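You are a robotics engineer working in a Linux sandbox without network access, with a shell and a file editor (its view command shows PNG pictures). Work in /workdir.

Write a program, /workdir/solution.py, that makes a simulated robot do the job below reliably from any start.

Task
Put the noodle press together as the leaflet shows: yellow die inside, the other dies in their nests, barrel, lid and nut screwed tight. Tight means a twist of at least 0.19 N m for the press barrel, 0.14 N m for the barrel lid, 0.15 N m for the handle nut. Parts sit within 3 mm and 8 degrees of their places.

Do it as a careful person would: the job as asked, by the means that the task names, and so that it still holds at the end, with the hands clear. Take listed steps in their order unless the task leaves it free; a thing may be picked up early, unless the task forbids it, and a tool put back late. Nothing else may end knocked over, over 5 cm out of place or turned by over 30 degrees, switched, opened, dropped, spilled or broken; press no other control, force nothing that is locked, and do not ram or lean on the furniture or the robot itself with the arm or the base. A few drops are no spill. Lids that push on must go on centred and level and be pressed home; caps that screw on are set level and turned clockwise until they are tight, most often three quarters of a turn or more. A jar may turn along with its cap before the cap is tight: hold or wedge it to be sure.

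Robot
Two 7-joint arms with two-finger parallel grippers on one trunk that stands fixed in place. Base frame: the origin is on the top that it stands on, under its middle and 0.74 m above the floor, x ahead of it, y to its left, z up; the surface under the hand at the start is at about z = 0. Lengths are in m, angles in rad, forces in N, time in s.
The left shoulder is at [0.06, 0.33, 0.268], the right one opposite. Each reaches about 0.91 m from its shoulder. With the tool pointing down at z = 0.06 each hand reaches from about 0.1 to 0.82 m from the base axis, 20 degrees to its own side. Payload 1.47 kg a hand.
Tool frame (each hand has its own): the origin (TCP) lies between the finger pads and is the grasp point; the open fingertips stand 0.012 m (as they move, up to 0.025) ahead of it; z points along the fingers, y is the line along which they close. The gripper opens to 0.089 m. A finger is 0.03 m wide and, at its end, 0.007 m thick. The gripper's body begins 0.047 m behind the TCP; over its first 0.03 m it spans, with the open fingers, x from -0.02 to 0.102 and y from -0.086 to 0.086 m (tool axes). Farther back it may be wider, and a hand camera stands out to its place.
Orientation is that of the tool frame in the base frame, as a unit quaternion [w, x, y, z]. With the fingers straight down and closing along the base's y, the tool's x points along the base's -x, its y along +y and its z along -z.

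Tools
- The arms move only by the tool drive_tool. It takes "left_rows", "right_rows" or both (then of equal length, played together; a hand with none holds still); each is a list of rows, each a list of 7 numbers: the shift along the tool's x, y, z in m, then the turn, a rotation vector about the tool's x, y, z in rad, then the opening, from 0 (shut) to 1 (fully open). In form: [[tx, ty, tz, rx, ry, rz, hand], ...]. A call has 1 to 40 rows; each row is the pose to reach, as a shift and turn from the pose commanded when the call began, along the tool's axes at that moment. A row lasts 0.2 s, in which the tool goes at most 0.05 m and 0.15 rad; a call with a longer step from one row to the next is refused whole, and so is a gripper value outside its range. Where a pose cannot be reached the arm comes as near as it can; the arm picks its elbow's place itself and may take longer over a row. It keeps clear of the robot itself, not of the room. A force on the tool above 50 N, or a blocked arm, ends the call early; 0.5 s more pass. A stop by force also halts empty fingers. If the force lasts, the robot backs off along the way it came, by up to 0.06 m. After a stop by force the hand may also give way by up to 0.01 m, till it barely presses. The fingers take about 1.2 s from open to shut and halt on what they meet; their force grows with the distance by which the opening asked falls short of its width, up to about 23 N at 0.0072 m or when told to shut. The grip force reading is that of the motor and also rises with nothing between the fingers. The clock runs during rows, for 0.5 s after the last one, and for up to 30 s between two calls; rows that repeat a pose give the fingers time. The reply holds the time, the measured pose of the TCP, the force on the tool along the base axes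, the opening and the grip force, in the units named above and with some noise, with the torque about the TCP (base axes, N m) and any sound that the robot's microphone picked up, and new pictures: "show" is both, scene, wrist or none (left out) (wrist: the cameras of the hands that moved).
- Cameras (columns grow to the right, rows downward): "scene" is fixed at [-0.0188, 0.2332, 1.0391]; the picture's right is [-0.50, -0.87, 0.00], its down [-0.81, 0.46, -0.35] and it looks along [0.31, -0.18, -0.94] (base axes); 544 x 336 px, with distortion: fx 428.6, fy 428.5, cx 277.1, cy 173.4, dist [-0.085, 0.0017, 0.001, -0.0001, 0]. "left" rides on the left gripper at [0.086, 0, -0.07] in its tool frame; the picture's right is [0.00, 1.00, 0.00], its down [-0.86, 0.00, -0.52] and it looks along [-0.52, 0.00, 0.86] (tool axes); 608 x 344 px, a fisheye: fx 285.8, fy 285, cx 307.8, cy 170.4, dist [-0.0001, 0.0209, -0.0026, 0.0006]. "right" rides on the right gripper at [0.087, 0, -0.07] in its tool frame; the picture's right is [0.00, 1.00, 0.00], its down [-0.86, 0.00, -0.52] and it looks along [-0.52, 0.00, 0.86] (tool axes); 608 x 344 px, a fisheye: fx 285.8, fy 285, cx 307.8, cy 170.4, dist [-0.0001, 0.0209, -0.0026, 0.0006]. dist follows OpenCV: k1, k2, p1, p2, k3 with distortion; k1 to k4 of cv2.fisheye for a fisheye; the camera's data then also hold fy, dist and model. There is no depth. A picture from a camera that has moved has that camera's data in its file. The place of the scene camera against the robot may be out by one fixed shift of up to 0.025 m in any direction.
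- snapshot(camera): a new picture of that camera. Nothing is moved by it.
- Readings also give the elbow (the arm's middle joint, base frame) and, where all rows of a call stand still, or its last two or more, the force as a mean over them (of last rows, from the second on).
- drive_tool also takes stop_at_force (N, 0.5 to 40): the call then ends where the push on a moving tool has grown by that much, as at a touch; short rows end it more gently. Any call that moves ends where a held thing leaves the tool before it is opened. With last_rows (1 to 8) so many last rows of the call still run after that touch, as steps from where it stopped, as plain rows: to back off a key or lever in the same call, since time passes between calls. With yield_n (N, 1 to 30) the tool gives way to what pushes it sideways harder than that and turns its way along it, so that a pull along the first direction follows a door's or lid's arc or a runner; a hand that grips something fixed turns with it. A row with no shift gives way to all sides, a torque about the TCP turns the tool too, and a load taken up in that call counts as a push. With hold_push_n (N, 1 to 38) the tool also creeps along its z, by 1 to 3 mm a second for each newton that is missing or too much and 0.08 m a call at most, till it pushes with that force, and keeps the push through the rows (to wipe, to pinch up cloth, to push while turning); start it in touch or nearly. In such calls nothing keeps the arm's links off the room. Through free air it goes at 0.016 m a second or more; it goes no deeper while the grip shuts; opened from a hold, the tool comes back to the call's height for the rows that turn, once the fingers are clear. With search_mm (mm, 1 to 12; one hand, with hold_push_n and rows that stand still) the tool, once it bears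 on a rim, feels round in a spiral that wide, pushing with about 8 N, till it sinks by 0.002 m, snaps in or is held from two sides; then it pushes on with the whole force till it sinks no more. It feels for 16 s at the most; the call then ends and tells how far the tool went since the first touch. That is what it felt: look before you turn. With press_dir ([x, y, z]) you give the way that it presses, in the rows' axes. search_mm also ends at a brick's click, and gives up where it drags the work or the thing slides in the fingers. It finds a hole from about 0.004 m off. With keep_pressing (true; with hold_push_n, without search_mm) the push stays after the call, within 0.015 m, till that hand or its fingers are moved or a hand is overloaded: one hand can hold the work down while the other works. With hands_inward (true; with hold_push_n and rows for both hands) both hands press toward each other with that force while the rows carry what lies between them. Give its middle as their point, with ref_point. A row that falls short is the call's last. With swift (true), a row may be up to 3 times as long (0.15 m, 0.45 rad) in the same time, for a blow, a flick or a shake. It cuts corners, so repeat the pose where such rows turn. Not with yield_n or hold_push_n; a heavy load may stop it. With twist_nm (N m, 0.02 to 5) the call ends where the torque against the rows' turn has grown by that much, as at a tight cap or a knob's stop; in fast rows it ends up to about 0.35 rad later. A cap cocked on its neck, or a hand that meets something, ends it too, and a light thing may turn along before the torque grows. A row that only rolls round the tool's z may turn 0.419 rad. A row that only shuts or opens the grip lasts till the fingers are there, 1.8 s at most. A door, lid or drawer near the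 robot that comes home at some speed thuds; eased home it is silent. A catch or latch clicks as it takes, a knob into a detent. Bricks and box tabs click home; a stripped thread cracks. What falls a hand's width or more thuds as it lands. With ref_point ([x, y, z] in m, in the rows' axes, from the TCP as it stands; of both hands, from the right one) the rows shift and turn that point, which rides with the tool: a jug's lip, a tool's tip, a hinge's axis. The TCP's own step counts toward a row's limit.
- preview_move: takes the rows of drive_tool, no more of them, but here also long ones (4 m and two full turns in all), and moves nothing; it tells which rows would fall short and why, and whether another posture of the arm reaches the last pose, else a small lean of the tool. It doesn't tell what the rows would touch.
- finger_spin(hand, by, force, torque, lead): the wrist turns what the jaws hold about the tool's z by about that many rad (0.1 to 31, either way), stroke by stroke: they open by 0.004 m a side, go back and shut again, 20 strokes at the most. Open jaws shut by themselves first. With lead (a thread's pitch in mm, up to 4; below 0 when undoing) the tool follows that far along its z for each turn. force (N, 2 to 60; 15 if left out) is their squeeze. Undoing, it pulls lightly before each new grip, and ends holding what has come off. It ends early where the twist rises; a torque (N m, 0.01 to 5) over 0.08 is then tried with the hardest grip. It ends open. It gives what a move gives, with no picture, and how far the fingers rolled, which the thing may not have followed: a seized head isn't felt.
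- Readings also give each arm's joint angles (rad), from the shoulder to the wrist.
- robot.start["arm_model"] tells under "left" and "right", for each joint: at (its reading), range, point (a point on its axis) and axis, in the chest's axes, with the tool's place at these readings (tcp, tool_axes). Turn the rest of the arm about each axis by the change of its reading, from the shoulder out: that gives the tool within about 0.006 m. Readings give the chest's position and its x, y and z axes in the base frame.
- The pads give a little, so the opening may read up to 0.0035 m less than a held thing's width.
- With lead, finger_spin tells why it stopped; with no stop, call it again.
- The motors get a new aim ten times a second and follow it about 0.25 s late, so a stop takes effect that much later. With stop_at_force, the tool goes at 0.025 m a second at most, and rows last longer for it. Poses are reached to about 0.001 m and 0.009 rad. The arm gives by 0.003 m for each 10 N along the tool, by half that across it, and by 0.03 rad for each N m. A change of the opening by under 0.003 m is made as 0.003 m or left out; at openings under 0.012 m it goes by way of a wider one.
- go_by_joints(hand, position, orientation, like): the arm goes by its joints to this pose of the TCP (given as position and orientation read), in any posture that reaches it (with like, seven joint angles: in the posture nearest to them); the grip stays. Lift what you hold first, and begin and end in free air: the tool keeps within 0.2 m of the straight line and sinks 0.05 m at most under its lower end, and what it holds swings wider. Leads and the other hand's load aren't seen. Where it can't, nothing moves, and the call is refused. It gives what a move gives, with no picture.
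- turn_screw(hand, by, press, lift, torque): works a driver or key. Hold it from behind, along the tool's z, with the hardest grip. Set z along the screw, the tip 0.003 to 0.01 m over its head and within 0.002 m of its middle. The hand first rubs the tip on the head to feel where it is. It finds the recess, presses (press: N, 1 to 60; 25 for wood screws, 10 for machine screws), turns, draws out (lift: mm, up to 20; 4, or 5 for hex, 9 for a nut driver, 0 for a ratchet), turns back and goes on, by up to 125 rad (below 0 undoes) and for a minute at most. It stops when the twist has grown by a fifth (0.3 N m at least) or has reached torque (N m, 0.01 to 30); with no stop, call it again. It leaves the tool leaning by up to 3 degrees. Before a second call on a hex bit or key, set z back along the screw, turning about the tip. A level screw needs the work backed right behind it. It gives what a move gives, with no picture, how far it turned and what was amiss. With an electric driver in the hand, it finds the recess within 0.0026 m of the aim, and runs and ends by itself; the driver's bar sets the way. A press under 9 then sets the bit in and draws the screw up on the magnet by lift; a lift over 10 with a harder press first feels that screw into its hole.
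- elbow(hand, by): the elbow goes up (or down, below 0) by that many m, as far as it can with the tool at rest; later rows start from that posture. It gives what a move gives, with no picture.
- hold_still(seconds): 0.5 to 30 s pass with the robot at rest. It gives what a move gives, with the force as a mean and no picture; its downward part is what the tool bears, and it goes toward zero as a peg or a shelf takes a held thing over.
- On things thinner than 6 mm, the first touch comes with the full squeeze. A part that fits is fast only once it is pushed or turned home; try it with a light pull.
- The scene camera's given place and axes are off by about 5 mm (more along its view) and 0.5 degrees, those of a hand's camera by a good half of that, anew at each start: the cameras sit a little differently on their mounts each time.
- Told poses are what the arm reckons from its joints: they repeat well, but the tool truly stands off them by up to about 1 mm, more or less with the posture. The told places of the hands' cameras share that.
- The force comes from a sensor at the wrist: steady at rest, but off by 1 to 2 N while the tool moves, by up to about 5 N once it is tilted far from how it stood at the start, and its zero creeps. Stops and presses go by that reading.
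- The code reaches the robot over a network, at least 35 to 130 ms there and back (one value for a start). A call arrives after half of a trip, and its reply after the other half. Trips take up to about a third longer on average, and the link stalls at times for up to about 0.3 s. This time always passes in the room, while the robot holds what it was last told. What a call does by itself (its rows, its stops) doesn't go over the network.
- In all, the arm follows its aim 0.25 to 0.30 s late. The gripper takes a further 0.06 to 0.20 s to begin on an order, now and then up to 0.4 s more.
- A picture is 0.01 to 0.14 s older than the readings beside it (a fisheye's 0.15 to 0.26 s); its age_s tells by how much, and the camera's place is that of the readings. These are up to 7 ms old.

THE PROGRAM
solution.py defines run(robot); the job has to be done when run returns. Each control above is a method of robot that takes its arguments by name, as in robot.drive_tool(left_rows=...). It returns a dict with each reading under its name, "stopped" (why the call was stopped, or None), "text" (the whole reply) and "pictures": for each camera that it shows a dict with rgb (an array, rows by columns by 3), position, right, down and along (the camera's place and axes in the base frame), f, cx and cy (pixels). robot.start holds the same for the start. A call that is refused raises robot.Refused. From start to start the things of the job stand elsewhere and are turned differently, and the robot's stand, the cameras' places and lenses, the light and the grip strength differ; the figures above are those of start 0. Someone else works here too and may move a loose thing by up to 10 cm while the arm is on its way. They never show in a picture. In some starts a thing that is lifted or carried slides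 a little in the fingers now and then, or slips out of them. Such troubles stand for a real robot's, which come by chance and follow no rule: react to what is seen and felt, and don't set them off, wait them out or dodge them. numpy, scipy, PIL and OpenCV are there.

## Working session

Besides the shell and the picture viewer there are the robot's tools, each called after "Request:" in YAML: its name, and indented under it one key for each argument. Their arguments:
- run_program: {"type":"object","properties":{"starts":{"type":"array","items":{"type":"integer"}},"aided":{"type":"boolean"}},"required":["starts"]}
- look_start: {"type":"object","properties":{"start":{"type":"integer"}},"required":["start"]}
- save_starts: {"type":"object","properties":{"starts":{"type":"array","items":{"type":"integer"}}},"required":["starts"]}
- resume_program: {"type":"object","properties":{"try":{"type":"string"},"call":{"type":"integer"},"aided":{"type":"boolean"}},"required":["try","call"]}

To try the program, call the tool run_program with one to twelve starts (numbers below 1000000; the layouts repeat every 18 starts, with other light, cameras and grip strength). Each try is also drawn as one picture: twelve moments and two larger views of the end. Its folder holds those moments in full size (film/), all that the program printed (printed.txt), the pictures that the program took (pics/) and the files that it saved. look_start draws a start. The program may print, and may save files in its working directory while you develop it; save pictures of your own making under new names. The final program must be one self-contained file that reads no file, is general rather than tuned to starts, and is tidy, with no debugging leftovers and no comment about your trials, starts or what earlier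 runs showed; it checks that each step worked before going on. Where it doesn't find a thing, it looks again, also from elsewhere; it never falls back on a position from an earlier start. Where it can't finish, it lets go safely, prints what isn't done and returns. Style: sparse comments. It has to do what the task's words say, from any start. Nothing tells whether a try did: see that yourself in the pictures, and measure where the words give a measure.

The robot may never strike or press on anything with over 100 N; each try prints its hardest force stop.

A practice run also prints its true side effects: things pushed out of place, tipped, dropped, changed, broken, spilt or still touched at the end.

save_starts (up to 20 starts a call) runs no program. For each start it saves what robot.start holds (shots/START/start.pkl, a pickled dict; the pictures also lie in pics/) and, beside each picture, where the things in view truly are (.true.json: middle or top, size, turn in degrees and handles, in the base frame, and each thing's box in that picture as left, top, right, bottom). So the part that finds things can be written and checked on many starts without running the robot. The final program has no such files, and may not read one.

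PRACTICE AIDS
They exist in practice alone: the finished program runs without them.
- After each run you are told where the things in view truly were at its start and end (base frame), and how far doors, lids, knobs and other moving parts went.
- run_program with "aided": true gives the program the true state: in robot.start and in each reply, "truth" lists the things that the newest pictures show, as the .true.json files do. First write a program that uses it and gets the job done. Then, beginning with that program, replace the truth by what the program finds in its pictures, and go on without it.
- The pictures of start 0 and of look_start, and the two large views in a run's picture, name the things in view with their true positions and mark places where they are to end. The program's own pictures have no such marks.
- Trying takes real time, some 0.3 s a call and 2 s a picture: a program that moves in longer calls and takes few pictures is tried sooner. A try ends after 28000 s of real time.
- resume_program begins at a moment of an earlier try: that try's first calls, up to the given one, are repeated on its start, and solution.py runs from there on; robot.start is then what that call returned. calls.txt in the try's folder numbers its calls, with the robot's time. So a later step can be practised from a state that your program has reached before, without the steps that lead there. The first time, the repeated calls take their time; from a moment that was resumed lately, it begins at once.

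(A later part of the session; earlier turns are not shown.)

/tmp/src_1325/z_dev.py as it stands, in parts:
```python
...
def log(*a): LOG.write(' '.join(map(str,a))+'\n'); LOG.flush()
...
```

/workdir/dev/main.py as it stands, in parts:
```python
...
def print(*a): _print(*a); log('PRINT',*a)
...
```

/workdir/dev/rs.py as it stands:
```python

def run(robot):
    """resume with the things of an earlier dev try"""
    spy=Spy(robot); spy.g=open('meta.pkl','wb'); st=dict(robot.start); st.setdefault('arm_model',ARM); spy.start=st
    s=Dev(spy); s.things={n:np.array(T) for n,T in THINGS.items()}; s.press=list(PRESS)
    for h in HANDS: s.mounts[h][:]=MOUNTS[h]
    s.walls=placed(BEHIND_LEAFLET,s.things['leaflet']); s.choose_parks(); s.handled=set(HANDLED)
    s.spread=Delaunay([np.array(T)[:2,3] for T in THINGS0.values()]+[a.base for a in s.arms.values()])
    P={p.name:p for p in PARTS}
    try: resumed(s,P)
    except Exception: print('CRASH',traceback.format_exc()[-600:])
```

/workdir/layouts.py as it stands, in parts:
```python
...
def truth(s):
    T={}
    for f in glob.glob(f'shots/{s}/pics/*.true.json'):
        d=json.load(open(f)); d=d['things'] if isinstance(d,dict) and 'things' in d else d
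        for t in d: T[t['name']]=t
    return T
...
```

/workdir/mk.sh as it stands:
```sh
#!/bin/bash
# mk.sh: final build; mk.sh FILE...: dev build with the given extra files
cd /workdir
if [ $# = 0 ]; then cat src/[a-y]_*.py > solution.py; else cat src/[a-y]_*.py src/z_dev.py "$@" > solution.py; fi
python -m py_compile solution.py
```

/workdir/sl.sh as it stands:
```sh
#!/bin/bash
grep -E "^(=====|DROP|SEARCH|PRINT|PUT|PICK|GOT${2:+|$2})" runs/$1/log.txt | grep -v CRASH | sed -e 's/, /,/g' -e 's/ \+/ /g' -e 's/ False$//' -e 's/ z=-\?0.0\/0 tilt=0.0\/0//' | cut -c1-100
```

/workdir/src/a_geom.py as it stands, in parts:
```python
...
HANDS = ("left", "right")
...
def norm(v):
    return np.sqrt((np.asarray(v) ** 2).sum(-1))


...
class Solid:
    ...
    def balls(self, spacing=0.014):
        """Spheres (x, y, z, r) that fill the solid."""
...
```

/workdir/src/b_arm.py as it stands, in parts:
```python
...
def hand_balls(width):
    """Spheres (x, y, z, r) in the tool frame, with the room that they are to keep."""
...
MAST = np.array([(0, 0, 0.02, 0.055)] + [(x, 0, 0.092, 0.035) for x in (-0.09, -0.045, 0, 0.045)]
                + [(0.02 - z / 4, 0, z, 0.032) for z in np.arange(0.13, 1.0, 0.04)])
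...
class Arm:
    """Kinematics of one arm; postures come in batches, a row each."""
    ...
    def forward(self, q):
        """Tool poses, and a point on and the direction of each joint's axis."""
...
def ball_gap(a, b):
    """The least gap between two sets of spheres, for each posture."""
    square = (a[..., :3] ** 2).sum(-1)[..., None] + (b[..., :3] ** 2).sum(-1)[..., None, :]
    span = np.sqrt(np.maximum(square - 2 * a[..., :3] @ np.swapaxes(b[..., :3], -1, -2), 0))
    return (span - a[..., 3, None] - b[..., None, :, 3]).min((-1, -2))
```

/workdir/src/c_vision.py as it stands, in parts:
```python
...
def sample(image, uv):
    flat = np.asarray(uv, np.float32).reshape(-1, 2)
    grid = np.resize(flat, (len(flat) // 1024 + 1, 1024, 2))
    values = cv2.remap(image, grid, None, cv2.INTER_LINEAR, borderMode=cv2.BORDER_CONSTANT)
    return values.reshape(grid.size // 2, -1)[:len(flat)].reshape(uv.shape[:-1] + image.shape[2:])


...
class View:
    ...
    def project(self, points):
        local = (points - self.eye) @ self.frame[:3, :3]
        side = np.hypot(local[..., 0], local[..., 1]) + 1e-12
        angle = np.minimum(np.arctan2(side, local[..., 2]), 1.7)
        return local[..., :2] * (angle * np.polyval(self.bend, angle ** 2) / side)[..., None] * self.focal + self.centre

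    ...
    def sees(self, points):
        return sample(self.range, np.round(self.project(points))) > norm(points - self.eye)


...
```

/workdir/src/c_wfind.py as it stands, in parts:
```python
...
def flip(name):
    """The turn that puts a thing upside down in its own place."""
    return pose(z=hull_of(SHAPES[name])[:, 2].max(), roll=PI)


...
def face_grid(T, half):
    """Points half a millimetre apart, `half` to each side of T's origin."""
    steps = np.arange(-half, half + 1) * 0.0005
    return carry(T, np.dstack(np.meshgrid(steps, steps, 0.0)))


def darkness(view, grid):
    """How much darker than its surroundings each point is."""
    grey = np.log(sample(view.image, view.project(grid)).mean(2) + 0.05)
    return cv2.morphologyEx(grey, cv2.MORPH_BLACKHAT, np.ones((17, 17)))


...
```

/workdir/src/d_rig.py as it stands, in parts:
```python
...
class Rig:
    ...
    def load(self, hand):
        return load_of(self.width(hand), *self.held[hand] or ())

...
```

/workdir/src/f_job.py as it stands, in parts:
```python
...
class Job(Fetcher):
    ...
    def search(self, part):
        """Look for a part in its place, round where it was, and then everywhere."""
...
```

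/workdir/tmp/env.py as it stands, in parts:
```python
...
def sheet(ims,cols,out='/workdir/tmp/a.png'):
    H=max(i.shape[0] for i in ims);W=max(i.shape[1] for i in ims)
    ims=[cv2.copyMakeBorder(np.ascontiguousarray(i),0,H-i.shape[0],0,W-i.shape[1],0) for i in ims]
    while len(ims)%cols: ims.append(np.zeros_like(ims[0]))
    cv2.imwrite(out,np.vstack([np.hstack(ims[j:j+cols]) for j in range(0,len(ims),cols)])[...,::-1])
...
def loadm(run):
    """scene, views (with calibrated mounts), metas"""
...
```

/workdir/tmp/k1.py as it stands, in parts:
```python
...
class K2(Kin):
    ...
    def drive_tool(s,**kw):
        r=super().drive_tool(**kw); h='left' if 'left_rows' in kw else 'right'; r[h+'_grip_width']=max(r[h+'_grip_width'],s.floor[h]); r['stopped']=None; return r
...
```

```bash
cd /workdir && ./sl.sh 042_start108 'CHECK (green|blue|orange|buffer)|SIGHT (green|blue)|GRIP (green|blue)' | head -70; cat lg.sh
```

```text
===== green die call 72 cpu 43
PICK green die right 0.4 lean 0
SIGHT green die err=[-0.0,0.6] yaw=116/116 s=0.63
SIGHT green die err=[-0.4,1.2] yaw=-63/116 s=0.57
PRINT the green die slipped out
CHECK green die err=[-0.2,0.2] z=10.0/10 tilt=0.0/0 yaw=-134/-142 s=0.66 off [-1.3,0.3] true=[0.284,
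SEARCH green die err=[1.0,-0.0] z=10.0/10 tilt=0.0/0 yaw=-133/-142 True
===== orange die call 101 cpu 47
PICK orange die right 0.3 lean 0
CHECK orange die err=[0.1,-0.3] z=10.0/10 tilt=0.0/0 yaw=-136/-78 s=0.77 off [-0.6,1.1] true=[0.24,0
===== blue die call 121 cpu 51
PICK blue die left 1.1 lean 22
SIGHT blue die err=[0.4,-1.5] yaw=-178/2 s=0.77
SIGHT blue die err=[0.1,-0.8] yaw=2/2 s=0.51
PUT blue die 0.3 [0.3666 0.2386 0.0347]
PICK blue die right 0.3 lean 0
SIGHT blue die err=[-0.2,0.5] yaw=180/-1 s=0.74
SIGHT blue die err=[0.5,0.5] yaw=178/-1 s=0.74
GRIP blue die err=[0.0,0.8] z=51.0/49 tilt=0.2/0 yaw=48/-128 s=0.71 ch [0.8] free s=0.70 [0.9,1.1,0.
CHECK blue die err=[0.6,-0.0] z=10.0/10 tilt=0.0/0 yaw=-129/-126 s=0.63 off [-0.1,2.6] true=[0.196,0
===== holder call 168 cpu 59
PICK holder left 0.2 lean 0
PRINT the holder is not where it was
SEARCH holder err=[0.7,-0.5] yaw=88/-92
PICK holder left 0.5 lean 0
===== yellow die call 208 cpu 67
PICK yellow die right 0.4 lean 0
===== gasket call 235 cpu 70
PICK gasket left 2.8 lean 0
===== barrel call 259 cpu 80
PICK barrel left 0.5 lean 52
PUT barrel 0.3 [ 0.2848 -0.238 0.0527]
PICK barrel left 0.1 lean 0
PRINT the barrel slipped out
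SEARCH barrel err=[0.7,-0.4] z=27.2/-5 tilt=90.0/90 yaw=-167/-167
PRINT no hand gets at the barrel
SEARCH barrel err=[0.1,-0.4] z=27.4/-5 tilt=90.0/90 yaw=-157/-157
PICK barrel left 4.0 lean 0
PUT barrel 4.5 [0.37 0.24 0.0419]
PICK barrel left 1.1 lean 52
PUT barrel 0.3 [0.3748 0.272 0.0527]
PICK barrel left 0.4 lean 0
===== tighten barrel call 547
===== plunger call 573 cpu 197
PICK plunger left 0.0 lean 0
===== lid call 594 cpu 200
PICK lid left 1.0 lean 40
PUT lid 0.2 [ 0.2786 -0.2666 0.0376]
PICK lid left 0.2 lean 0
===== tighten lid call 632
===== buffer ring call 667 cpu 211
PICK buffer ring right 0.8 lean 22
PUT buffer ring 0.5 [ 0.1589 -0.0326 0.0368]
PICK buffer ring left 0.4 lean 0
CHECK buffer ring err=[0.5,-1.0] z=171.0/171 tilt=0.0/0 yaw=-133/9 s=0.54 off [0.2,0.2] true=[0.303,
===== handle call 710 cpu 217
PICK handle left 0.3 lean 0
PRINT the handle is not where it was
SEARCH handle err=[0.7,-0.8] yaw=-101/79
PICK handle left 0.7 lean 0
===== nut call 760 cpu 228
PICK nut left 0.3 lean 0
===== tighten nut call 782
PRINT the press is put together
#!/bin/bash
# lg.sh RUN [from-regex [to-regex]] : compact log without call lines ; CALLS=1 to include
f=runs/$1/log.txt
if [ -n "$2" ]; then sed -n "/$2/,/${3:-NOPE}/p" $f; else cat $f; fi | { if [ -z "$CALLS" ]; then grep -v "^#"; else cat; fi; } | grep -v -e FOUND -e '^  ' -e Traceback | sed -e 's/ z=-\?0.0\/0 tilt=0.0\/0//' -e 's/ true=.*//' -e 's/, /,/g' -e "s/'stop_at_force'/sf/" -e 's/ axis .*//' -e 's/ now lies on the row.*//' | cut -c1-${W:-170}
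```

```bash
cd /workdir && sed -n 548,580p runs/042_start103/log.txt | cut -c1-210; echo; CALLS=1 W=260 ./lg.sh 042_start103 'tighten nut call 621' 'tighten nut call 633'
```

```text
#429 go_by l t=1121.9 p=[0.5351, 0.3474, 0.363] F=[-0.7, 0.1, 0.0] w=0.0437 g=0.1 q7=-0.534 Tz=0.02 dq=0.076   
#430 go_by l t=1124.2 p=[0.5052, 0.0195, 0.2775] F=[-0.6, 0.0, 0.4] w=0.0437 g=0.0 q7=-0.81 Tz=0.02 dq=0.026   
#431 go_by l t=1125.9 p=[0.2425, -0.2333, 0.1791] F=[-0.7, -0.1, 0.1] w=0.0437 g=0.1 q7=-1.079 Tz=0.01 dq=0.046   
#432 drive l t=1127.5 p=[0.2433, -0.2329, 0.1792] F=[-0.5, -0.2, 0.3] w=0.0437 g=0.0 q7=-1.079 Tz=0.01 {'show': 'wrist'}  
SIGHT nut err=[0.9, 0.5] z=0.0/0 tilt=0.0/0 yaw=0/-81 s=0.71
#433 drive l t=1132.7 p=[0.2449, -0.233, 0.0664] F=[-0.2, 0.1, 0.0] w=0.0437 g=0.1 q7=-1.068 Tz=0.02 {'stop_at_force': 10}  
#434 drive l t=1133.5 p=[0.2449, -0.233, 0.0662] F=[-0.2, 0.1, 0.1] w=0.0437 g=0.1 q7=-1.068 Tz=0.02 {'show': 'wrist'}  
SIGHT nut err=[0.5, 0.8] z=0.0/0 tilt=0.0/0 yaw=4/-81 s=0.64
#435 drive l t=1135.8 p=[0.2448, -0.2336, 0.0292] F=[-0.5, 0.0, 0.4] w=0.0437 g=0.0 q7=-1.079 Tz=0.02 {'stop_at_force': 8}  
#436 drive l t=1137.8 p=[0.2449, -0.2335, 0.0292] F=[-0.3, 0.2, 0.5] w=0.0259 g=22.1 q7=-1.079 Tz=0.02   
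#437 drive l t=1139.5 p=[0.2429, -0.2327, 0.1786] F=[-0.7, 0.5, -0.4] w=0.0259 g=21.7 q7=-1.072 Tz=0.02   
#438 go_by r t=1143.5 p=[-0.1681, -0.6497, 0.3822] F=[0.1, 0.4, -0.7] w=0.0317 g=0.1 q7=-1.299 Tz=0.0 dq=0.115   
#439 go_by_joints REFUSED it found no way there; nothing moved
#440 drive r t=1148.1 p=[-0.0166, -0.6897, 0.3699] F=[0.4, 0.1, -0.8] w=0.0317 g=0.0 q7=-1.941 Tz=0.01   
#441 drive r t=1152.7 p=[0.1258, -0.6729, 0.3401] F=[0.1, 0.5, -0.7] w=0.0317 g=0.0 q7=-2.639 Tz=0.01   
#442 go_by_joints REFUSED it found no way there; nothing moved
#443 drive r t=1154.7 p=[0.1269, -0.6703, 0.3432] F=[0.0, 0.1, -0.9] w=0.0317 g=0.0 q7=-2.501 Tz=0.01   
#444 drive r t=1155.7 p=[0.1269, -0.6703, 0.3432] F=[-0.1, 0.0, -0.8] w=0.0317 g=0.0 q7=-2.501 Tz=0.01   
#445 go_by_joints REFUSED it found no way there; nothing moved
#446 drive_tool REFUSED row 1 steps farther than a row can; nothing moved
PRINT row 1 steps farther than a row can; nothing moved
--- again nut call 446 cpu 141
PUT nut 0.3 [ 0.37   -0.24    0.0352]
#447 go_by_joints REFUSED it found no way there; nothing moved
#448 drive_tool REFUSED row 1 steps farther than a row can; nothing moved
PRINT row 1 steps farther than a row can; nothing moved
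--- again nut call 448 cpu 142
PUT nut 0.3 [ 0.37   -0.24    0.0352]
#449 go_by_joints REFUSED it found no way there; nothing moved
#450 drive_tool REFUSED row 1 steps farther than a row can; nothing moved
PRINT row 1 steps farther than a row can; nothing moved
--- again nut call 450 cpu 145
PUT nut 0.3 [ 0.3701 -0.24    0.0352]

===== tighten nut call 621
#622 drive l t=1485.8 p=[0.4436,0.0427,0.2823] F=[-0.1,0.0,0.3] w=0.0504 g=0.0 q7=0.213 Tz=0.01   
#623 go_by l t=1488.2 p=[0.4972,0.1695,0.3297] F=[-0.1,0.2,0.6] w=0.0504 g=0.0 q7=0.579 Tz=0.02 dq=0.056   
#624 go_by l t=1489.6 p=[0.5065,0.2982,0.3705] F=[-0.1,0.0,1.0] w=0.0504 g=0.2 q7=0.955 Tz=0.01 dq=0.040   
#625 go_by l t=1491.8 p=[0.4796,0.413,0.4023] F=[-0.5,-0.3,0.6] w=0.0504 g=0.1 q7=1.323 Tz=0.02 dq=0.050   
#626 go_by l t=1493.9 p=[0.5527,0.2723,0.2343] F=[-0.3,0.3,0.6] w=0.0504 g=0.1 q7=1.422 Tz=0.03 dq=0.071   
#627 go_by l t=1495.4 p=[0.5453,0.1239,0.2839] F=[0.6,0.0,0.8] w=0.0504 g=0.0 q7=1.553 Tz=-0.06 dq=0.035   
#628 go_by l t=1499.5 p=[0.4961,0.1234,0.485] F=[0.0,-0.3,0.2] w=0.0504 g=0.0 q7=1.216 Tz=-0.01 dq=1.825 like=[-1.55,1.15,2.15,2.41,0.56,0.25,1.71] got=[-0.42,-0.41,0.32,2.31,1.76,1.41,1.22]   
PRINT the left arm left its way (None)
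--- again nut call 628 cpu 185
===== tighten nut call 628
#629 drive l t=1501.4 p=[0.4962,0.1233,0.4849] F=[0.1,0.3,0.2] w=0.0504 g=0.0 q7=1.216 Tz=-0.03   
#630 go_by l t=1503.5 p=[0.496,0.1233,0.7352] F=[0.0,-0.3,-0.1] w=0.0504 g=0.1 q7=1.817 Tz=0.01 dq=0.058   
#631 go_by l t=1505.0 p=[0.611,0.1727,0.291] F=[0.3,0.4,0.4] w=0.0504 g=0.0 q7=1.848 Tz=-0.06 dq=0.044   
#632 go_by l t=1506.7 p=[0.4918,0.1139,0.2348] F=[0.0,-0.2,0.1] w=0.0504 g=0.0 q7=1.92 Tz=0.01 dq=0.019   
#633 go_by l t=1509.2 p=[0.4055,0.1585,0.4449] F=[-0.1,-0.3,0.1] w=0.0504 g=0.0 q7=1.503 Tz=0.04 dq=0.617 like=[-1.85,1.44,2.21,2.76,0.28,0.27,1.95] got=[-2.0,1.23,2.34,2.71,0.89,0.41,1.5]   
PRINT the left arm left its way (None)
--- again nut call 633 cpu 186
===== tighten nut call 633
```

```bash
cd /workdir && CALLS=1 W=150 ./lg.sh 042_start108 '===== green' '===== orange' | tail -22;  CALLS=1 W=150 ./lg.sh 042_start108 'GRIP blue' '===== holder'
```

```text
#86 drive r t=197.1 p=[0.3688,0.2618,0.0251] F=[0.5,0.5,-0.2] w=0.0646 g=0.0 q7=1.824 Tz=-0.01 {sf: 8}  
#87 drive r t=199.1 p=[0.3689,0.262,0.0256] F=[0.2,0.1,-0.2] w=0.0509 g=25.9 q7=1.824 Tz=0.0   
#88 drive r t=201.0 p=[0.3689,0.2605,0.175] F=[0.1,0.6,-0.4] w=0.0509 g=25.2 q7=1.822 Tz=0.0   
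#89 go_by r t=203.1 p=[0.3309,0.2125,0.1863] F=[-0.1,0.3,-0.5] w=0.0509 g=25.4 q7=0.885 Tz=-0.01 dq=0.021   
#90 go_by r t=205.0 p=[0.2856,0.1443,0.181] F=[0.2,0.4,-0.2] w=0.0509 g=25.4 q7=-0.065 Tz=-0.01 dq=0.029   
#91 drive r t=209.7 p=[0.2856,0.1444,0.077] F=[-0.3,0.4,-0.3] w=0.0429 g=0.3 q7=-0.054 Tz=0.0 {sf: 10} stopped in row 4 (right hand): the held thing l
PRINT the green die slipped out
--- again green die call 91 cpu 45
#92 drive r t=211.0 p=[0.2856,0.1443,0.0769] F=[0.1,0.7,-0.5] w=0.0646 g=0.1 q7=-0.054 Tz=0.0   
#93 drive r t=212.4 p=[0.2851,0.1443,0.181] F=[-0.3,0.2,0.2] w=0.0646 g=0.1 q7=-0.058 Tz=-0.01   
#94 go_by l t=214.2 p=[0.0218,0.7015,0.3885] F=[-0.2,-0.4,-0.3] w=0.0 g=18.5 q7=0.03 Tz=0.01 dq=0.056   
#95 go_by l t=215.6 p=[-0.131,0.7382,0.3807] F=[-0.1,0.0,0.2] w=0.0 g=18.4 q7=0.0 Tz=0.03 dq=0.005   
#96 go_by r t=218.2 p=[0.2856,0.1443,0.1288] F=[-0.5,0.8,0.4] w=0.0646 g=0.1 q7=-1.604 Tz=-0.01 dq=0.044   
#97 drive r t=219.0 p=[0.2854,0.1442,0.1287] F=[-0.3,0.7,-0.1] w=0.0646 g=0.0 q7=-1.6 Tz=0.0 {'show': 'wrist'}  
#98 go_by r t=223.7 p=[0.2859,0.1446,0.1287] F=[-0.1,0.4,-0.6] w=0.0646 g=0.1 q7=1.768 Tz=-0.01 dq=0.030   
#99 drive r t=224.6 p=[0.2859,0.1445,0.1285] F=[-0.1,0.4,-0.2] w=0.0646 g=0.0 q7=1.766 Tz=-0.01 {'show': 'wrist'}  
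#100 go_by r t=227.9 p=[0.2858,0.1449,0.1281] F=[-0.2,0.5,0.2] w=0.0646 g=0.0 q7=-0.312 Tz=-0.01 dq=0.038   
#101 drive r t=228.7 p=[0.2857,0.1449,0.128] F=[0.1,0.5,0.2] w=0.0646 g=0.0 q7=-0.311 Tz=-0.01 {'show': 'wrist'}  
PRESS err=[-0.2,0.3] yaw=-133/-133 s=0.63 change [-0.6,0.6]
CHECK green die err=[-0.2,0.2] z=10.0/10 tilt=0.0/0 yaw=-134/-142 s=0.66 off [-1.3,0.3]
SEARCH green die err=[1.0,-0.0] z=10.0/10 tilt=0.0/0 yaw=-133/-142 True
===== orange die call 101 cpu 47
GRIP blue die err=[0.0,0.8] z=51.0/49 tilt=0.2/0 yaw=48/-128 s=0.71 ch [0.8] free s=0.70 [0.9,1.1,0.0] slide [0.0,1.0,3.0]
PRESS err=[-0.2,-0.2] yaw=-132/-133 s=0.58 change [-0.1,-1.1]
#161 drive r t=363.9 p=[0.1954,0.0468,0.0506] F=[-0.2,0.5,-0.6] w=0.0506 g=25.1 q7=0.771 Tz=0.0 {sf: 8}  
#162 drive r t=365.7 p=[0.1957,0.0475,0.0425] F=[0.3,1.9,-0.3] w=0.0506 g=24.6 q7=0.777 Tz=0.01 {sf: 4} stopped in row 6 (right hand): FORCE
#163 drive r t=372.6 p=[0.1958,0.0509,0.0384] F=[-0.3,0.0,0.8] w=0.0506 g=25.3 q7=0.777 Tz=-0.01 {'hold_push_n': 5,'search_mm': 3} stopped in row 2 (r
#164 drive r t=373.8 p=[0.1956,0.051,0.0384] F=[-0.4,0.1,0.1] w=0.0506 g=25.0 q7=0.78 Tz=0.0 {sf: 4} stopped in row 2 (right hand): FORCE
#165 drive r t=374.7 p=[0.1956,0.051,0.0394] F=[-0.1,0.6,-0.5] w=0.0506 g=24.5 q7=0.78 Tz=0.0   
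#166 drive r t=375.9 p=[0.1956,0.051,0.0393] F=[-0.3,0.6,-0.2] w=0.0595 g=0.0 q7=0.78 Tz=0.0   
#167 drive r t=377.6 p=[0.1958,0.0478,0.1818] F=[-0.2,0.5,-0.5] w=0.0595 g=0.2 q7=0.737 Tz=0.0   
#168 drive r t=378.4 p=[0.1959,0.048,0.1814] F=[-0.3,0.6,-0.6] w=0.0595 g=0.1 q7=0.737 Tz=-0.01 {'show': 'wrist'}  
PRESS err=[0.4,0.0] yaw=-133/-133 s=0.70 change [0.4,1.1]
CHECK blue die err=[0.6,-0.0] z=10.0/10 tilt=0.0/0 yaw=-129/-126 s=0.63 off [-0.1,2.6]
===== holder call 168 cpu 59
```

```bash
cd /workdir && ls runs/042_start103; grep -E "^ *(43[7-9]|44[0-6])\b" runs/042_start103/calls.txt | cut -c1-300; sed -n 520,548p runs/042_start103/log.txt | grep -E "^#[0-9]+ (go_by|drive) r" | cut -c1-130; cat runs/03*/log.txt runs/04*/log.txt | grep "like=" | sed 's/.*dq=/dq=/' | cut -c1-130 | sort -u | head -50; python - <<'E'
import pickle
s=pickle.load(open('/workdir/shots/0/start.pkl','rb')); print(s['arm_model']['left']['range'])
E
```

```text
calls.txt
film
film.png
log.txt
meta.pkl
pics
printed.txt
solution.py
views.pkl
437 1143.5 s go_by_joints
438 1148.1 s drive_tool
439 1152.7 s drive_tool
440 1154.7 s drive_tool
441 1155.7 s drive_tool
442 1178.8 s go_by_joints
443 1180.3 s go_by_joints
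444 1181.8 s go_by_joints
445 1183.3 s go_by_joints
446 1184.8 s go_by_joints
#407 go_by r t=1075.1 p=[0.5058, -0.1938, 0.2352] F=[0.5, 0.0, -1.2] w=0.024 g=21.5 q7=0.195 Tz=0.02 dq=0.165   
#408 go_by r t=1077.4 p=[0.4451, 0.0436, 0.2816] F=[0.6, 0.4, -0.8] w=0.024 g=20.9 q7=-1.129 Tz=0.02 dq=0.043   
#409 drive r t=1078.2 p=[0.445, 0.0434, 0.2767] F=[0.3, 0.5, -0.8] w=0.024 g=21.6 q7=-1.127 Tz=0.02 {'stop_at_force': 10}  
#410 drive r t=1079.0 p=[0.4449, 0.0433, 0.2766] F=[0.3, 0.5, -1.0] w=0.024 g=21.4 q7=-1.127 Tz=0.02 {'show': 'wrist'}  
#411 drive r t=1081.5 p=[0.4443, 0.0422, 0.2487] F=[0.4, 0.4, -0.9] w=0.024 g=21.4 q7=-1.127 Tz=0.02 {'stop_at_force': 8}  
#412 drive r t=1083.8 p=[0.4447, 0.0423, 0.2295] F=[0.4, 0.5, 0.1] w=0.024 g=21.0 q7=-1.126 Tz=0.02 {'stop_at_force': 4} stopped i
#413 drive r t=1092.4 p=[0.4448, 0.0424, 0.2148] F=[0.3, 0.1, 2.9] w=0.024 g=21.8 q7=0.534 Tz=0.03 {'hold_push_n': 3}  
#414 drive r t=1095.8 p=[0.4448, 0.0423, 0.2148] F=[0.5, 0.6, 2.5] w=0.024 g=21.2 q7=-1.105 Tz=0.01   
#415 drive r t=1097.0 p=[0.4449, 0.0425, 0.2149] F=[0.5, 0.5, 0.1] w=0.024 g=21.6 q7=-1.107 Tz=0.01 {'stop_at_force': 4} stopped i
#416 drive r t=1097.8 p=[0.4442, 0.0422, 0.2153] F=[1.1, 1.0, -1.2] w=0.024 g=21.8 q7=-1.107 Tz=0.02   
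#417 drive r t=1099.0 p=[0.4442, 0.0422, 0.2154] F=[0.4, 0.7, -0.7] w=0.0317 g=0.1 q7=-1.107 Tz=0.02   
#418 drive r t=1100.2 p=[0.4446, 0.0427, 0.2812] F=[0.5, 0.5, -0.8] w=0.0317 g=0.1 q7=-1.108 Tz=0.01   
#419 drive r t=1101.0 p=[0.4446, 0.043, 0.2812] F=[0.6, 0.5, -0.6] w=0.0317 g=0.0 q7=-1.108 Tz=0.0 {'show': 'wrist'}  
#421 go_by r t=1106.8 p=[0.5784, -0.2549, 0.2996] F=[0.5, 0.5, -0.9] w=0.0317 g=0.1 q7=-0.922 Tz=0.02 dq=0.019   
#422 go_by r t=1108.3 p=[0.5103, -0.5682, 0.3167] F=[0.4, 0.4, -0.8] w=0.0317 g=0.0 q7=-0.74 Tz=0.01 dq=0.050   
#423 go_by r t=1110.6 p=[0.2789, -0.7748, 0.3335] F=[0.4, 0.1, -0.7] w=0.0317 g=0.1 q7=-0.562 Tz=0.01 dq=0.081   
#424 go_by r t=1112.3 p=[-0.0227, -0.8031, 0.3498] F=[0.1, 0.6, -0.8] w=0.0317 g=0.1 q7=-0.377 Tz=0.01 dq=0.420 like=[-1.78, 0.02,
#425 go_by r t=1115.0 p=[-0.275, -0.6538, 0.3652] F=[0.3, 0.4, -0.6] w=0.0317 g=0.3 q7=-0.178 Tz=0.02 dq=0.152   
#426 go_by r t=1116.6 p=[-0.3853, -0.3925, 0.3803] F=[0.1, 0.4, -0.6] w=0.0317 g=0.1 q7=0.021 Tz=0.01 dq=0.251 like=[-3.0, -0.08, 
dq=0.201 like=[-1.99, 0.01, -0.05, 1.61, 0.03, 1.57, -0.48] got=[-2.19, 0.0, 0.15, 1.61, 0.02, 1.57, -0.49]   
dq=0.202 like=[-1.71, -0.07, -0.0, 1.79, 0.08, 1.39, 0.31] got=[-1.92, -0.07, 0.19, 1.79, 0.09, 1.39, 0.3]   
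dq=0.203 like=[0.04, 0.01, -0.39, 1.47, -0.26, 1.76, 1.24] got=[0.25, 0.01, -0.59, 1.47, -0.26, 1.76, 1.25]   
dq=0.203 like=[0.96, -0.01, -0.0, 1.99, -0.0, 1.16, -1.01] got=[0.76, -0.01, 0.2, 1.99, 0.0, 1.16, -1.01]   
dq=0.204 like=[-0.19, 0.04, -0.0, 1.71, -0.02, 1.38, -1.08] got=[-0.38, 0.05, 0.2, 1.71, -0.03, 1.38, -1.07]   
dq=0.205 like=[-0.19, -0.01, -0.0, 2.22, -0.0, 0.94, -0.26] got=[0.02, -0.02, -0.2, 2.22, -0.01, 0.94, -0.25]   
dq=0.205 like=[0.35, -0.0, -0.0, 2.26, -0.0, 0.89, -0.83] got=[0.14, -0.0, 0.2, 2.26, 0.0, 0.89, -0.83]   
dq=0.206 like=[-0.85, -0.06, 0.19, 1.89, 0.01, 1.3, 1.12] got=[-0.64, -0.06, -0.01, 1.9, -0.0, 1.3, 1.13]   
dq=0.206 like=[0.25, 0.05, -0.0, 1.71, -0.0, 1.38, 1.46] got=[0.44, 0.05, -0.21, 1.72, 0.01, 1.38, 1.45]   
dq=0.206 like=[0.38, 0.05, 0.03, 1.91, -0.0, 1.19, -0.76] got=[0.58, 0.05, -0.18, 1.9, 0.01, 1.19, -0.77]   
dq=0.207 like=[0.24, -0.03, 0.43, 2.08, 0.29, 1.36, -1.09] got=[0.03, -0.03, 0.63, 2.07, 0.3, 1.37, -1.09]   
dq=0.208 like=[-1.39, -0.04, -0.01, 1.7, 0.03, 1.43, -0.11] got=[-1.6, -0.04, 0.19, 1.69, 0.04, 1.43, -0.12]   
dq=0.208 like=[-1.41, -0.05, -0.05, 1.84, -0.0, 1.35, 0.37] got=[-1.62, -0.05, 0.16, 1.84, 0.0, 1.35, 0.37]   
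dq=0.208 like=[0.34, -0.0, -0.01, 2.18, 0.0, 0.96, 1.71] got=[0.14, -0.0, 0.2, 2.19, 0.0, 0.96, 1.7]   
dq=0.208 like=[1.31, 0.07, -0.0, 2.19, -0.0, 0.88, -1.44] got=[1.1, 0.08, 0.21, 2.18, -0.02, 0.88, -1.42]   
dq=0.209 like=[-0.15, -0.01, -0.01, 1.76, -0.01, 1.4, -1.06] got=[-0.36, -0.0, 0.2, 1.75, -0.01, 1.4, -1.06]   
dq=0.210 like=[-0.11, 0.01, 0.04, 1.57, 0.05, 1.46, -0.41] got=[-0.32, 0.0, 0.24, 1.57, 0.05, 1.46, -0.41]   
dq=0.210 like=[-0.21, 0.05, 0.0, 1.54, -0.02, 1.55, -1.1] got=[-0.41, 0.05, 0.21, 1.55, -0.03, 1.54, -1.09]   
dq=0.210 like=[0.32, -0.02, 0.01, 2.16, -0.04, 1.64, -0.05] got=[0.11, -0.02, 0.22, 2.16, -0.04, 1.64, -0.06]   
dq=0.211 like=[-0.23, 0.07, -0.01, 1.62, -0.01, 1.46, -0.94] got=[-0.43, 0.07, 0.2, 1.61, -0.02, 1.46, -0.93]   
dq=0.211 like=[-1.66, 0.03, -0.06, 1.66, -0.01, 1.45, 0.25] got=[-1.87, 0.03, 0.15, 1.66, -0.01, 1.44, 0.25]   
dq=0.212 like=[-0.27, -0.04, 0.2, 1.76, 0.24, 1.44, 0.73] got=[-0.06, -0.04, -0.01, 1.76, 0.23, 1.44, 0.74]   
dq=0.212 like=[-1.4, -0.05, 0.01, 1.7, 0.04, 1.42, -0.11] got=[-1.62, -0.05, 0.21, 1.71, 0.04, 1.42, -0.12]   
dq=0.212 like=[0.79, -0.05, 0.01, 2.22, 0.0, 0.97, -0.41] got=[0.58, -0.05, 0.22, 2.22, 0.01, 0.97, -0.42]   
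dq=0.213 like=[-0.14, -0.04, -0.0, 2.33, -0.0, 0.86, -1.31] got=[0.07, -0.04, -0.21, 2.33, -0.01, 0.85, -1.31]   
dq=0.213 like=[-1.95, -0.07, -0.08, 1.74, -0.01, 1.47, -0.42] got=[-2.16, -0.07, 0.12, 1.74, 0.01, 1.46, -0.43]   
dq=0.213 like=[-2.24, -0.01, -0.09, 1.69, -0.01, 1.47, 0.26] got=[-2.45, -0.01, 0.12, 1.68, -0.01, 1.48, 0.25]   
dq=0.213 like=[1.0, -0.03, 0.06, 1.89, 0.2, 0.98, -0.57] got=[0.79, -0.04, 0.27, 1.89, 0.2, 0.98, -0.57]   
dq=0.213 like=[1.35, -0.05, 0.0, 1.98, 0.0, 1.21, -2.19] got=[1.14, -0.05, 0.21, 1.98, 0.01, 1.22, -2.19]   
dq=0.214 like=[-0.21, 0.07, -0.02, 1.6, -0.01, 1.47, -0.92] got=[-0.4, 0.07, 0.2, 1.6, -0.03, 1.46, -0.9]   
dq=0.214 like=[0.09, -0.05, -0.32, 1.72, 0.25, 1.59, 0.54] got=[0.31, -0.05, -0.53, 1.72, 0.23, 1.58, 0.55]   
dq=0.214 like=[0.32, 0.04, 0.0, 2.23, -0.0, 0.87, -2.42] got=[0.1, 0.04, 0.21, 2.23, -0.01, 0.87, -2.42]   
dq=0.214 like=[0.35, -0.01, 0.0, 2.26, -0.0, 0.89, -2.39] got=[0.13, -0.0, 0.22, 2.26, 0.0, 0.9, -2.4]   
dq=0.215 like=[-0.19, 0.06, -0.01, 1.53, -0.01, 1.55, -0.9] got=[-0.39, 0.06, 0.2, 1.53, -0.02, 1.55, -0.89]   
dq=0.215 like=[-0.21, 0.06, -0.01, 1.62, -0.01, 1.46, -1.12] got=[-0.42, 0.06, 0.2, 1.62, -0.02, 1.46, -1.11]   
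dq=0.215 like=[-0.67, -0.01, -0.06, 1.67, 0.03, 1.4, -0.12] got=[-0.89, -0.01, 0.15, 1.67, 0.04, 1.4, -0.12]   
dq=0.215 like=[-0.73, 0.04, 0.49, 1.51, -0.05, 1.61, 1.66] got=[-0.94, 0.04, 0.71, 1.52, -0.06, 1.61, 1.66]   
dq=0.215 like=[-0.73, 0.04, 0.49, 1.51, -0.05, 1.61, 1.69] got=[-0.94, 0.05, 0.71, 1.51, -0.06, 1.61, 1.69]   
dq=0.215 like=[-0.82, -0.04, 0.0, 1.58, -0.0, 1.59, -0.63] got=[-1.03, -0.04, 0.21, 1.59, 0.01, 1.59, -0.64]   
dq=0.215 like=[0.35, -0.0, -0.0, 2.26, -0.0, 0.89, 2.32] got=[0.13, -0.0, 0.21, 2.26, 0.0, 0.89, 2.31]   
dq=0.216 like=[-1.0, -0.04, -0.07, 1.76, -0.01, 1.42, -0.36] got=[-1.21, -0.04, 0.15, 1.76, 0.0, 1.41, -0.36]   
dq=0.216 like=[-1.47, -0.04, -0.08, 1.78, -0.01, 1.41, -1.01] got=[-1.69, -0.04, 0.13, 1.78, 0.0, 1.4, -1.02]   
dq=0.216 like=[0.34, -0.0, 0.0, 2.26, -0.0, 0.89, -2.4] got=[0.13, -0.0, 0.21, 2.26, 0.0, 0.89, -2.4]   
dq=0.216 like=[0.79, -0.04, 0.01, 2.22, 0.0, 0.97, -0.44] got=[0.57, -0.04, 0.22, 2.22, 0.02, 0.97, -0.45]   
dq=0.217 like=[-0.21, 0.07, -0.01, 1.61, -0.01, 1.46, -0.92] got=[-0.42, 0.07, 0.2, 1.62, -0.02, 1.45, -0.91]   
dq=0.217 like=[-0.27, -0.04, 0.19, 1.76, 0.24, 1.44, 0.73] got=[-0.05, -0.04, -0.02, 1.77, 0.24, 1.44, 0.74]   
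dq=0.218 like=[-0.23, -0.02, 0.16, 1.66, -0.08, 1.52, 0.13] got=[-0.01, -0.02, -0.05, 1.65, -0.09, 1.53, 0.13]   
dq=0.218 like=[-0.69, -0.0, -0.05, 1.66, 0.03, 1.4, -0.12] got=[-0.91, -0.0, 0.17, 1.67, 0.04, 1.4, -0.12]   
dq=0.218 like=[0.32, -0.03, 0.0, 2.16, 0.0, 1.01, -2.42] got=[0.1, -0.03, 0.21, 2.16, 0.01, 1.01, -2.44]   
dq=0.219 like=[-0.69, -0.0, -0.04, 1.66, 0.03, 1.4, -0.12] got=[-0.91, -0.01, 0.18, 1.67, 0.03, 1.4, -0.12]   
[[-3.05433, 3.05433], [-2.02458, 2.05949], [-3.05433, 3.05433], [-0.05236, 3.15905], [-3.05433, 3.05433], [-1.65806, 3.10669], [-3.05433, 3.05433]]
```

```bash
cd /workdir && cat rs.sh; cat > tmp/body.py <<'E'
def show(r):
    t=r['text']; print([l[:330] for l in t.split('\n') if not l.startswith(('left_','right_','chest','t:'))], r['stopped'], r['t'], r['right_position'], r['right_orientation'])
def run(robot):
    show(robot.start)
    rows=lambda d,n:[[*(np.array(d)*k).tolist(),0.36] for k in range(1,n+1)]
    show(robot.drive_tool(right_rows=rows([0,0,0,0,0,0],1)))
    show(robot.drive_tool(right_rows=rows([0,0,-0.01,0,0,0],1)))
    show(robot.drive_tool(right_rows=rows([0,0,-0.045,0,0,0],20)))
    show(robot.drive_tool(right_rows=rows([0,0,0,0,0,0],1)))
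    show(robot.drive_tool(right_rows=rows([0,0,0.02,0,0,0],1)))
E
(echo "import numpy as np"; cat tmp/body.py) > solution.py
```

```text
#!/bin/bash
# rs.sh RUN CALL BODYFILE : build a resume harness from the last note at or before CALL
cd /workdir; python - "$@" <<'P' > /tmp/rs_data.py
import sys; RUN,call=sys.argv[1],int(sys.argv[2]); exec(open('/workdir/tmp/env.py').read())
M=metas(RUN); m=[m for m in M if m['n']<=call][-1]; st=pickle.load(open(f'runs/{RUN}/views.pkl','rb'))
L=lambda d:{n:np.round(T,6).tolist() for n,T in d.items()}
print(f"# {m['meta']} at {m['n']}"); print('ARM=',st['arm_model']); print('THINGS=',L(m['things'])); print('THINGS0=',L(M[0]['things'])); print('MOUNTS=',L(m['mounts'])); print('PRESS=',m['press'])
print('HANDLED=',sorted({x['meta'][6:] for x in M if x['n']<=call and x['meta'].startswith('sight ')}))
P
head -1 /tmp/rs_data.py; ./mk.sh dev/main.py /tmp/rs_data.py dev/rs.py $3
```

Request:
resume_program:
  try: "042_start103"
  call: 440

```text
start 103: the program ran to its end; ended at 1162 s after 5 calls; force stops 0; side effects: press nut is still touched; picture: runs/043_start103/film.png
truly, at the start (base frame, m): press stand middle [0.41, 0.03, 0.04], turned -71.0 degrees; thin noodle die middle [0.243, 0.147, 0.005], turned 163.0 degrees; flat noodle die middle [0.322, 0.266, 0.005], turned 147.0 degrees; thick noodle die middle [0.236, 0.349, 0.005], turned 43.0 degrees; wide noodle die middle [0.426, 0.21, 0.005], turned 107.0 degrees; die holder middle [0.257, 0.552, 0.015], turned 130.0 degrees; barrel gasket middle [0.448, 0.438, 0.017], turned -113.0 degrees; press plunger middle [0.559, -0.301, 0.066], turned 123.0 degrees; buffer ring middle [0.245, -0.046, 0.006], turned 55.0 degrees; press handle middle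 [0.437, -0.397, 0.008], turned -97.0 degrees; press barrel middle [0.464, -0.149, 0.028], turned 14.0 degrees; barrel lid middle [0.221, -0.142, 0.009], turned -41.0 degrees; handle nut middle [0.244, -0.234, 0.009], turned -81.0 degrees; leaflet middle [0.658, 0.039, 0.133], turned -91.0 degrees; wooden rest middle [0.448, 0.438, 0.007], turned -113.0 degrees
truly, at the end (base frame, m): press stand middle [0.41, 0.03, 0.04], turned -71.0 degrees; thin noodle die middle [0.445, 0.042, 0.077], turned -68.0 degrees; flat noodle die middle [0.342, 0.074, 0.015], turned -71.0 degrees; thick noodle die middle [0.363, 0.014, 0.015], turned -173.0 degrees; wide noodle die middle [0.385, -0.046, 0.015], turned 111.0 degrees; die holder middle [0.445, 0.043, 0.079], turned -69.0 degrees; barrel gasket middle [0.445, 0.042, 0.084], turned -159.0 degrees; press plunger middle [0.445, 0.042, 0.147], turned 14.0 degrees; buffer ring middle [0.445, 0.042, 0.177], turned 87.0 degrees; press handle middle [0.445, 0.042, 0.195], turned 109.0 degrees; press barrel middle [0.445, 0.043, 0.126], turned 151.0 degrees; barrel lid middle [0.445, 0.043, 0.162], turned 129.0 degrees; handle nut middle [0.242, -0.234, 0.158], turned -81.0 degrees
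['right hand out of reach, approached as far as the arm can: row 4 (row 4: the arm would meet the other arm; short by 0.003 m and 0.07 rad)', "right joints allow a turn about the tool's z of: [0.0, 0.0]"] None 1156.2 [0.1246, -0.6722, 0.3409] [0.001, 0.88, 0.474, 0.001]
["right joints allow a turn about the tool's z of: [0.0, 0.0]"] None 1157.0 [0.1246, -0.6721, 0.3409] [0.001, 0.88, 0.474, 0.0]
["right joints allow a turn about the tool's z of: [0.0, 0.0]"] None 1157.8 [0.1247, -0.6719, 0.3508] [0.001, 0.88, 0.474, 0.0]
['right hand out of reach, approached as far as the arm can: row 6 (row 6: the arm would meet the other arm; short by 0.02 m and 0.0 rad)', "right joints allow a turn about the tool's z of: [0.0, -0.698]"] None 1159.7 [0.1235, -0.6714, 0.6012] [0.001, 0.88, 0.476, 0.001]
["right joints allow a turn about the tool's z of: [0.0, -0.698]"] None 1160.5 [0.1237, -0.6714, 0.6013] [0.001, 0.88, 0.475, 0.001]
["right joints allow a turn about the tool's z of: [5.411, -0.524]"] None 1161.5 [0.1239, -0.6713, 0.5816] [0.001, 0.88, 0.475, 0.001]
```

```bash
cd /workdir && cat > tmp/g2.py <<'E'
exec(open('/workdir/tmp/env.py').read())
import re
st=pickle.load(open('/workdir/shots/0/start.pkl','rb')); arms={h[0]:Arm(st['arm_model'][h],np.array([0,0,0.268])) for h in HANDS}
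tot=0; ref=0
for f in sorted(glob.glob('/workdir/runs/0[2-9]*/log.txt')):
    if int(f.split('/')[-2][:3])<26: continue
    for l in open(f):
        tot+=' go_by ' in l; ref+='go_by_joints REFUSED' in l
        m=re.search(r'^#(\d+) go_by (.).*like=(\[.*?\]) got=(\[.*?\])',l)
        if m:
            a,b=eval(m[3]),eval(m[4]); P=arms[m[2]].forward(np.array([a,b]))[1]; d=norm(P[0]-P[1]).max()
            if d>0.045: print(f.split('/')[-2],m[1],m[2],f'{d:.2f}',m[3].replace(' ',''),m[4].replace(' ',''))
print(tot,ref)
E
OMP_NUM_THREADS=1 python tmp/g2.py | tail -40; grep -c "left its way" runs/0[2-9]*/printed.txt | grep -v ":0" | tr '\n' ' '
```

```text
031_start1 149 r 0.20 [0.38,-0.57,0.0,2.66,-0.0,1.05,2.49] [0.52,-0.09,0.26,2.24,0.02,0.99,0.96]
031_start14 829 l 0.08 [1.26,-0.85,0.28,1.84,-0.02,1.86,0.7] [1.64,-0.78,0.17,1.83,-0.18,1.89,0.93]
032_start22 105 r 0.16 [-0.64,-1.33,-0.04,2.36,0.18,1.77,-0.53] [-0.87,-0.82,0.0,2.1,-2.86,-1.57,2.37]
032_start24 378 r 0.05 [0.68,0.11,-0.14,1.97,-0.18,1.3,-0.62] [0.34,0.06,0.1,2.02,-0.17,1.32,-0.54]
032_start29 103 r 0.10 [-0.61,-1.29,-0.04,2.36,0.17,1.72,-0.5] [-0.98,-1.28,0.02,2.34,0.34,1.81,-0.78]
033_start24 212 l 0.16 [0.38,-0.06,0.02,2.14,0.01,1.07,1.49] [0.03,-0.39,0.04,2.49,0.01,1.04,1.57]
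035_start11 75 l 0.12 [-0.11,0.53,0.75,2.17,0.81,2.19,-2.43] [0.75,0.42,-0.18,2.11,0.89,2.47,-2.69]
035_start13 87 r 0.19 [0.08,1.54,1.38,1.84,2.53,1.03,-1.07] [0.34,0.93,0.93,1.9,2.86,1.3,-0.58]
035_start8 82 l 0.26 [-1.72,1.14,0.88,1.77,0.54,2.01,-2.2] [-0.66,0.93,-0.43,1.64,0.95,2.63,-2.87]
035_start8 84 l 0.15 [-0.31,-0.3,0.0,2.2,-0.0,1.25,0.47] [-0.39,-0.08,-0.27,2.21,0.46,1.5,-0.87]
035_start8 260 r 0.10 [1.1,0.3,0.02,1.69,-0.01,1.15,0.49] [1.12,0.64,0.03,1.17,-0.02,1.33,-0.48]
035_start8 567 r 0.30 [-1.25,1.12,1.03,1.84,0.6,1.92,-2.09] [0.04,0.85,-0.58,1.7,1.09,2.71,-2.78]
041_start101 153 r 0.06 [0.29,-0.12,-0.0,2.31,-0.0,0.95,-0.89] [0.1,0.05,0.17,2.1,-0.03,1.16,0.68]
041_start101 318 r 0.15 [-0.67,-1.21,-0.04,2.16,0.19,1.85,-0.53] [-0.56,-0.74,-0.06,1.88,-2.98,-1.65,2.65]
041_start101 325 r 0.19 [2.16,-0.96,0.41,1.79,0.01,2.03,0.95] [3.03,-0.74,0.22,1.77,-0.3,2.12,1.54]
042_start103 628 l 0.37 [-1.55,1.15,2.15,2.41,0.56,0.25,1.71] [-0.42,-0.41,0.32,2.31,1.76,1.41,1.22]
042_start103 633 l 0.08 [-1.85,1.44,2.21,2.76,0.28,0.27,1.95] [-2.0,1.23,2.34,2.71,0.89,0.41,1.5]
042_start107 112 r 0.13 [-0.51,-1.48,-0.1,2.54,0.08,1.73,-0.45] [-0.97,-1.45,-0.04,2.52,0.28,1.81,-0.82]
16864 28
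runs/022_start45/printed.txt:2 runs/022_start50/printed.txt:2 runs/026_start13/printed.txt:1 runs/027_start1/printed.txt:1 runs/027_start11/printed.txt:2 runs/027_start13/printed.txt:4 runs/031_start14/printed.txt:1 runs/032_start22/printed.txt:1 runs/032_start29/printed.txt:1 runs/034_start35/printed.txt:1 runs/035_start11/printed.txt:1 runs/035_start13/printed.txt:2 runs/035_start8/printed.txt:2 runs/036_start13/printed.txt:1 runs/037_start12/printed.txt:2 runs/041_start101/printed.txt:2 runs/042_start103/printed.txt:2 runs/042_start107/printed.txt:1 
```

```bash
cd /workdir && cat > tmp/g3.py <<'E'
exec(open('/workdir/tmp/env.py').read())
import re
for run,n in [('031_start14',829),('032_start22',105),('032_start29',103),('035_start11',75),('035_start13',87),('035_start8',82),('035_start8',567),('041_start101',318),('041_start101',325),('042_start103',628),('042_start103',633),('042_start107',112)]:
    st=pickle.load(open(f'/workdir/runs/{run}/views.pkl','rb')); arms={h[0]:Arm(st['arm_model'][h],np.array([0,0,0.268])) for h in HANDS}
    L=open(f'/workdir/runs/{run}/log.txt').read().split('\n'); l=[x for x in L if x.startswith(f'#{n} ')][0]
    m=re.search(r'^#(\d+) go_by (.).*w=(\S+).*like=(\[.*?\]) got=(\[.*?\])',l); arm=arms[m[2]]; oth=arms['l' if m[2]=='r' else 'r']
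    out=[]
    for q in (eval(m[4]),eval(m[5])):
        q=np.array([q]); up,fo,en=arm.balls(q,hand_balls(float(m[3]))); b=np.concatenate([up,fo,en],1); mv=b[:,up.shape[1]:]
        out.append(np.r_[ball_gap(en,up),ball_gap(en[:,5:],fo[:,:-2]),ball_gap(mv,arm.column),ball_gap(up,MAST),ball_gap(mv,MAST),(b[0,:,2]-b[0,:,3]).min()].round(3))
    print(run[4:],n,m[2],'tcp',arm.forward(np.array([eval(m[4])]))[0][0][:3,3].round(2),out[0],out[1], 'STOP' if 'stopped' in l else '')
E
OMP_NUM_THREADS=1 python tmp/g3.py
```

```text
start14 829 l tcp [0.04 0.12 0.53] [0.242 0.075 0.234 0.229 0.083 0.216] [0.246 0.073 0.236 0.253 0.082 0.216] 
start22 105 r tcp [ 0.19 -0.38  0.43] [0.135 0.08  0.176 0.101 0.053 0.216] [ 0.126 -0.025  0.177  0.08   0.089  0.216] 
start29 103 r tcp [ 0.2  -0.39  0.43] [0.149 0.082 0.187 0.108 0.06  0.216] [ 0.131  0.078  0.187  0.013 -0.024  0.216] 
start11 75 l tcp [0.16 0.06 0.31] [0.12  0.054 0.2   0.204 0.153 0.168] [0.137 0.024 0.202 0.194 0.156 0.169] 
start13 87 r tcp [0.37 0.33 0.26] [0.261 0.101 0.196 0.199 0.176 0.113] [0.268 0.097 0.222 0.197 0.178 0.118] 
start8 82 l tcp [0.37 0.51 0.21] [0.197 0.064 0.212 0.239 0.541 0.071] [ 0.169 -0.008  0.221  0.229  0.516  0.068] 
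start8 567 r tcp [ 0.43 -0.3   0.26] [0.194 0.069 0.214 0.262 0.446 0.118] [ 0.157 -0.013  0.224  0.2    0.417  0.116] 
start101 318 r tcp [ 0.19 -0.38  0.48] [0.165 0.076 0.216 0.092 0.042 0.216] [ 0.156 -0.032  0.214  0.137  0.121  0.216] 
start101 325 r tcp [-0.11 -0.3   0.53] [0.2   0.062 0.231 0.249 0.193 0.216] [0.213 0.049 0.237 0.204 0.195 0.216] 
start103 628 l tcp [0.49 0.12 0.48] [0.169 0.094 0.22  0.25  0.455 0.216] [0.218 0.093 0.242 0.193 0.182 0.216] 
start103 633 l tcp [0.41 0.16 0.45] [0.089 0.095 0.163 0.231 0.404 0.216] [0.094 0.098 0.174 0.223 0.4   0.216] 
start107 112 r tcp [ 0.18 -0.39  0.38] [0.097 0.081 0.13  0.137 0.096 0.216] [ 0.083  0.078  0.132  0.015 -0.036  0.216] 
```

```bash
cd /workdir && cat > tmp/g4.py <<'E'
exec(open('/workdir/tmp/env.py').read())
r,V,M=loadm('042_start103'); ims=[]
for v in V:
    if v.n>459 and v.tag in('sight nut','search nut') and 'nut' in v.truth:
        T=v.truth['nut']; face=T@flip('nut'); grid=face_grid(face,int(1200*0.0126))
        if v.sees(grid).all():
            print(v.n,v.tag,v.hand,round(norm(v.eye-T[:3,3]),2),round(float(np.percentile(darkness(v,grid),92)),3))
            g=face_grid(face,45); im=sample(np.float32(v.rgb),v.project(g)); ims.append(cv2.resize((255*np.clip(im/np.percentile(im,99),0,1)**0.7).astype(np.uint8),None,fx=2,fy=2))
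sheet(ims,7)
E
OMP_NUM_THREADS=1 python tmp/g4.py
```

```text
477 sight nut left 0.27 0.119
479 sight nut left 0.17 0.12
483 search nut left 0.35 0.099
485 search nut left 0.36 0.069
487 search nut left 0.36 0.093
495 search nut right 0.35 0.077
505 search nut left 0.24 0.095
516 search nut right 0.24 0.093
519 search nut right 0.24 0.081
522 search nut right 0.24 0.067
534 sight nut left 0.27 0.097
536 sight nut left 0.17 0.135
540 search nut left 0.36 0.113
543 search nut left 0.36 0.101
548 search nut right 0.35 0.087
551 search nut right 0.35 0.07
561 search nut left 0.24 0.116
563 search nut left 0.24 0.096
574 search nut right 0.24 0.056
576 search nut right 0.24 0.094
587 search nut left 0.51 0.061
596 search nut right 0.48 0.052
606 sight nut left 0.27 0.101
608 sight nut left 0.17 0.145
```

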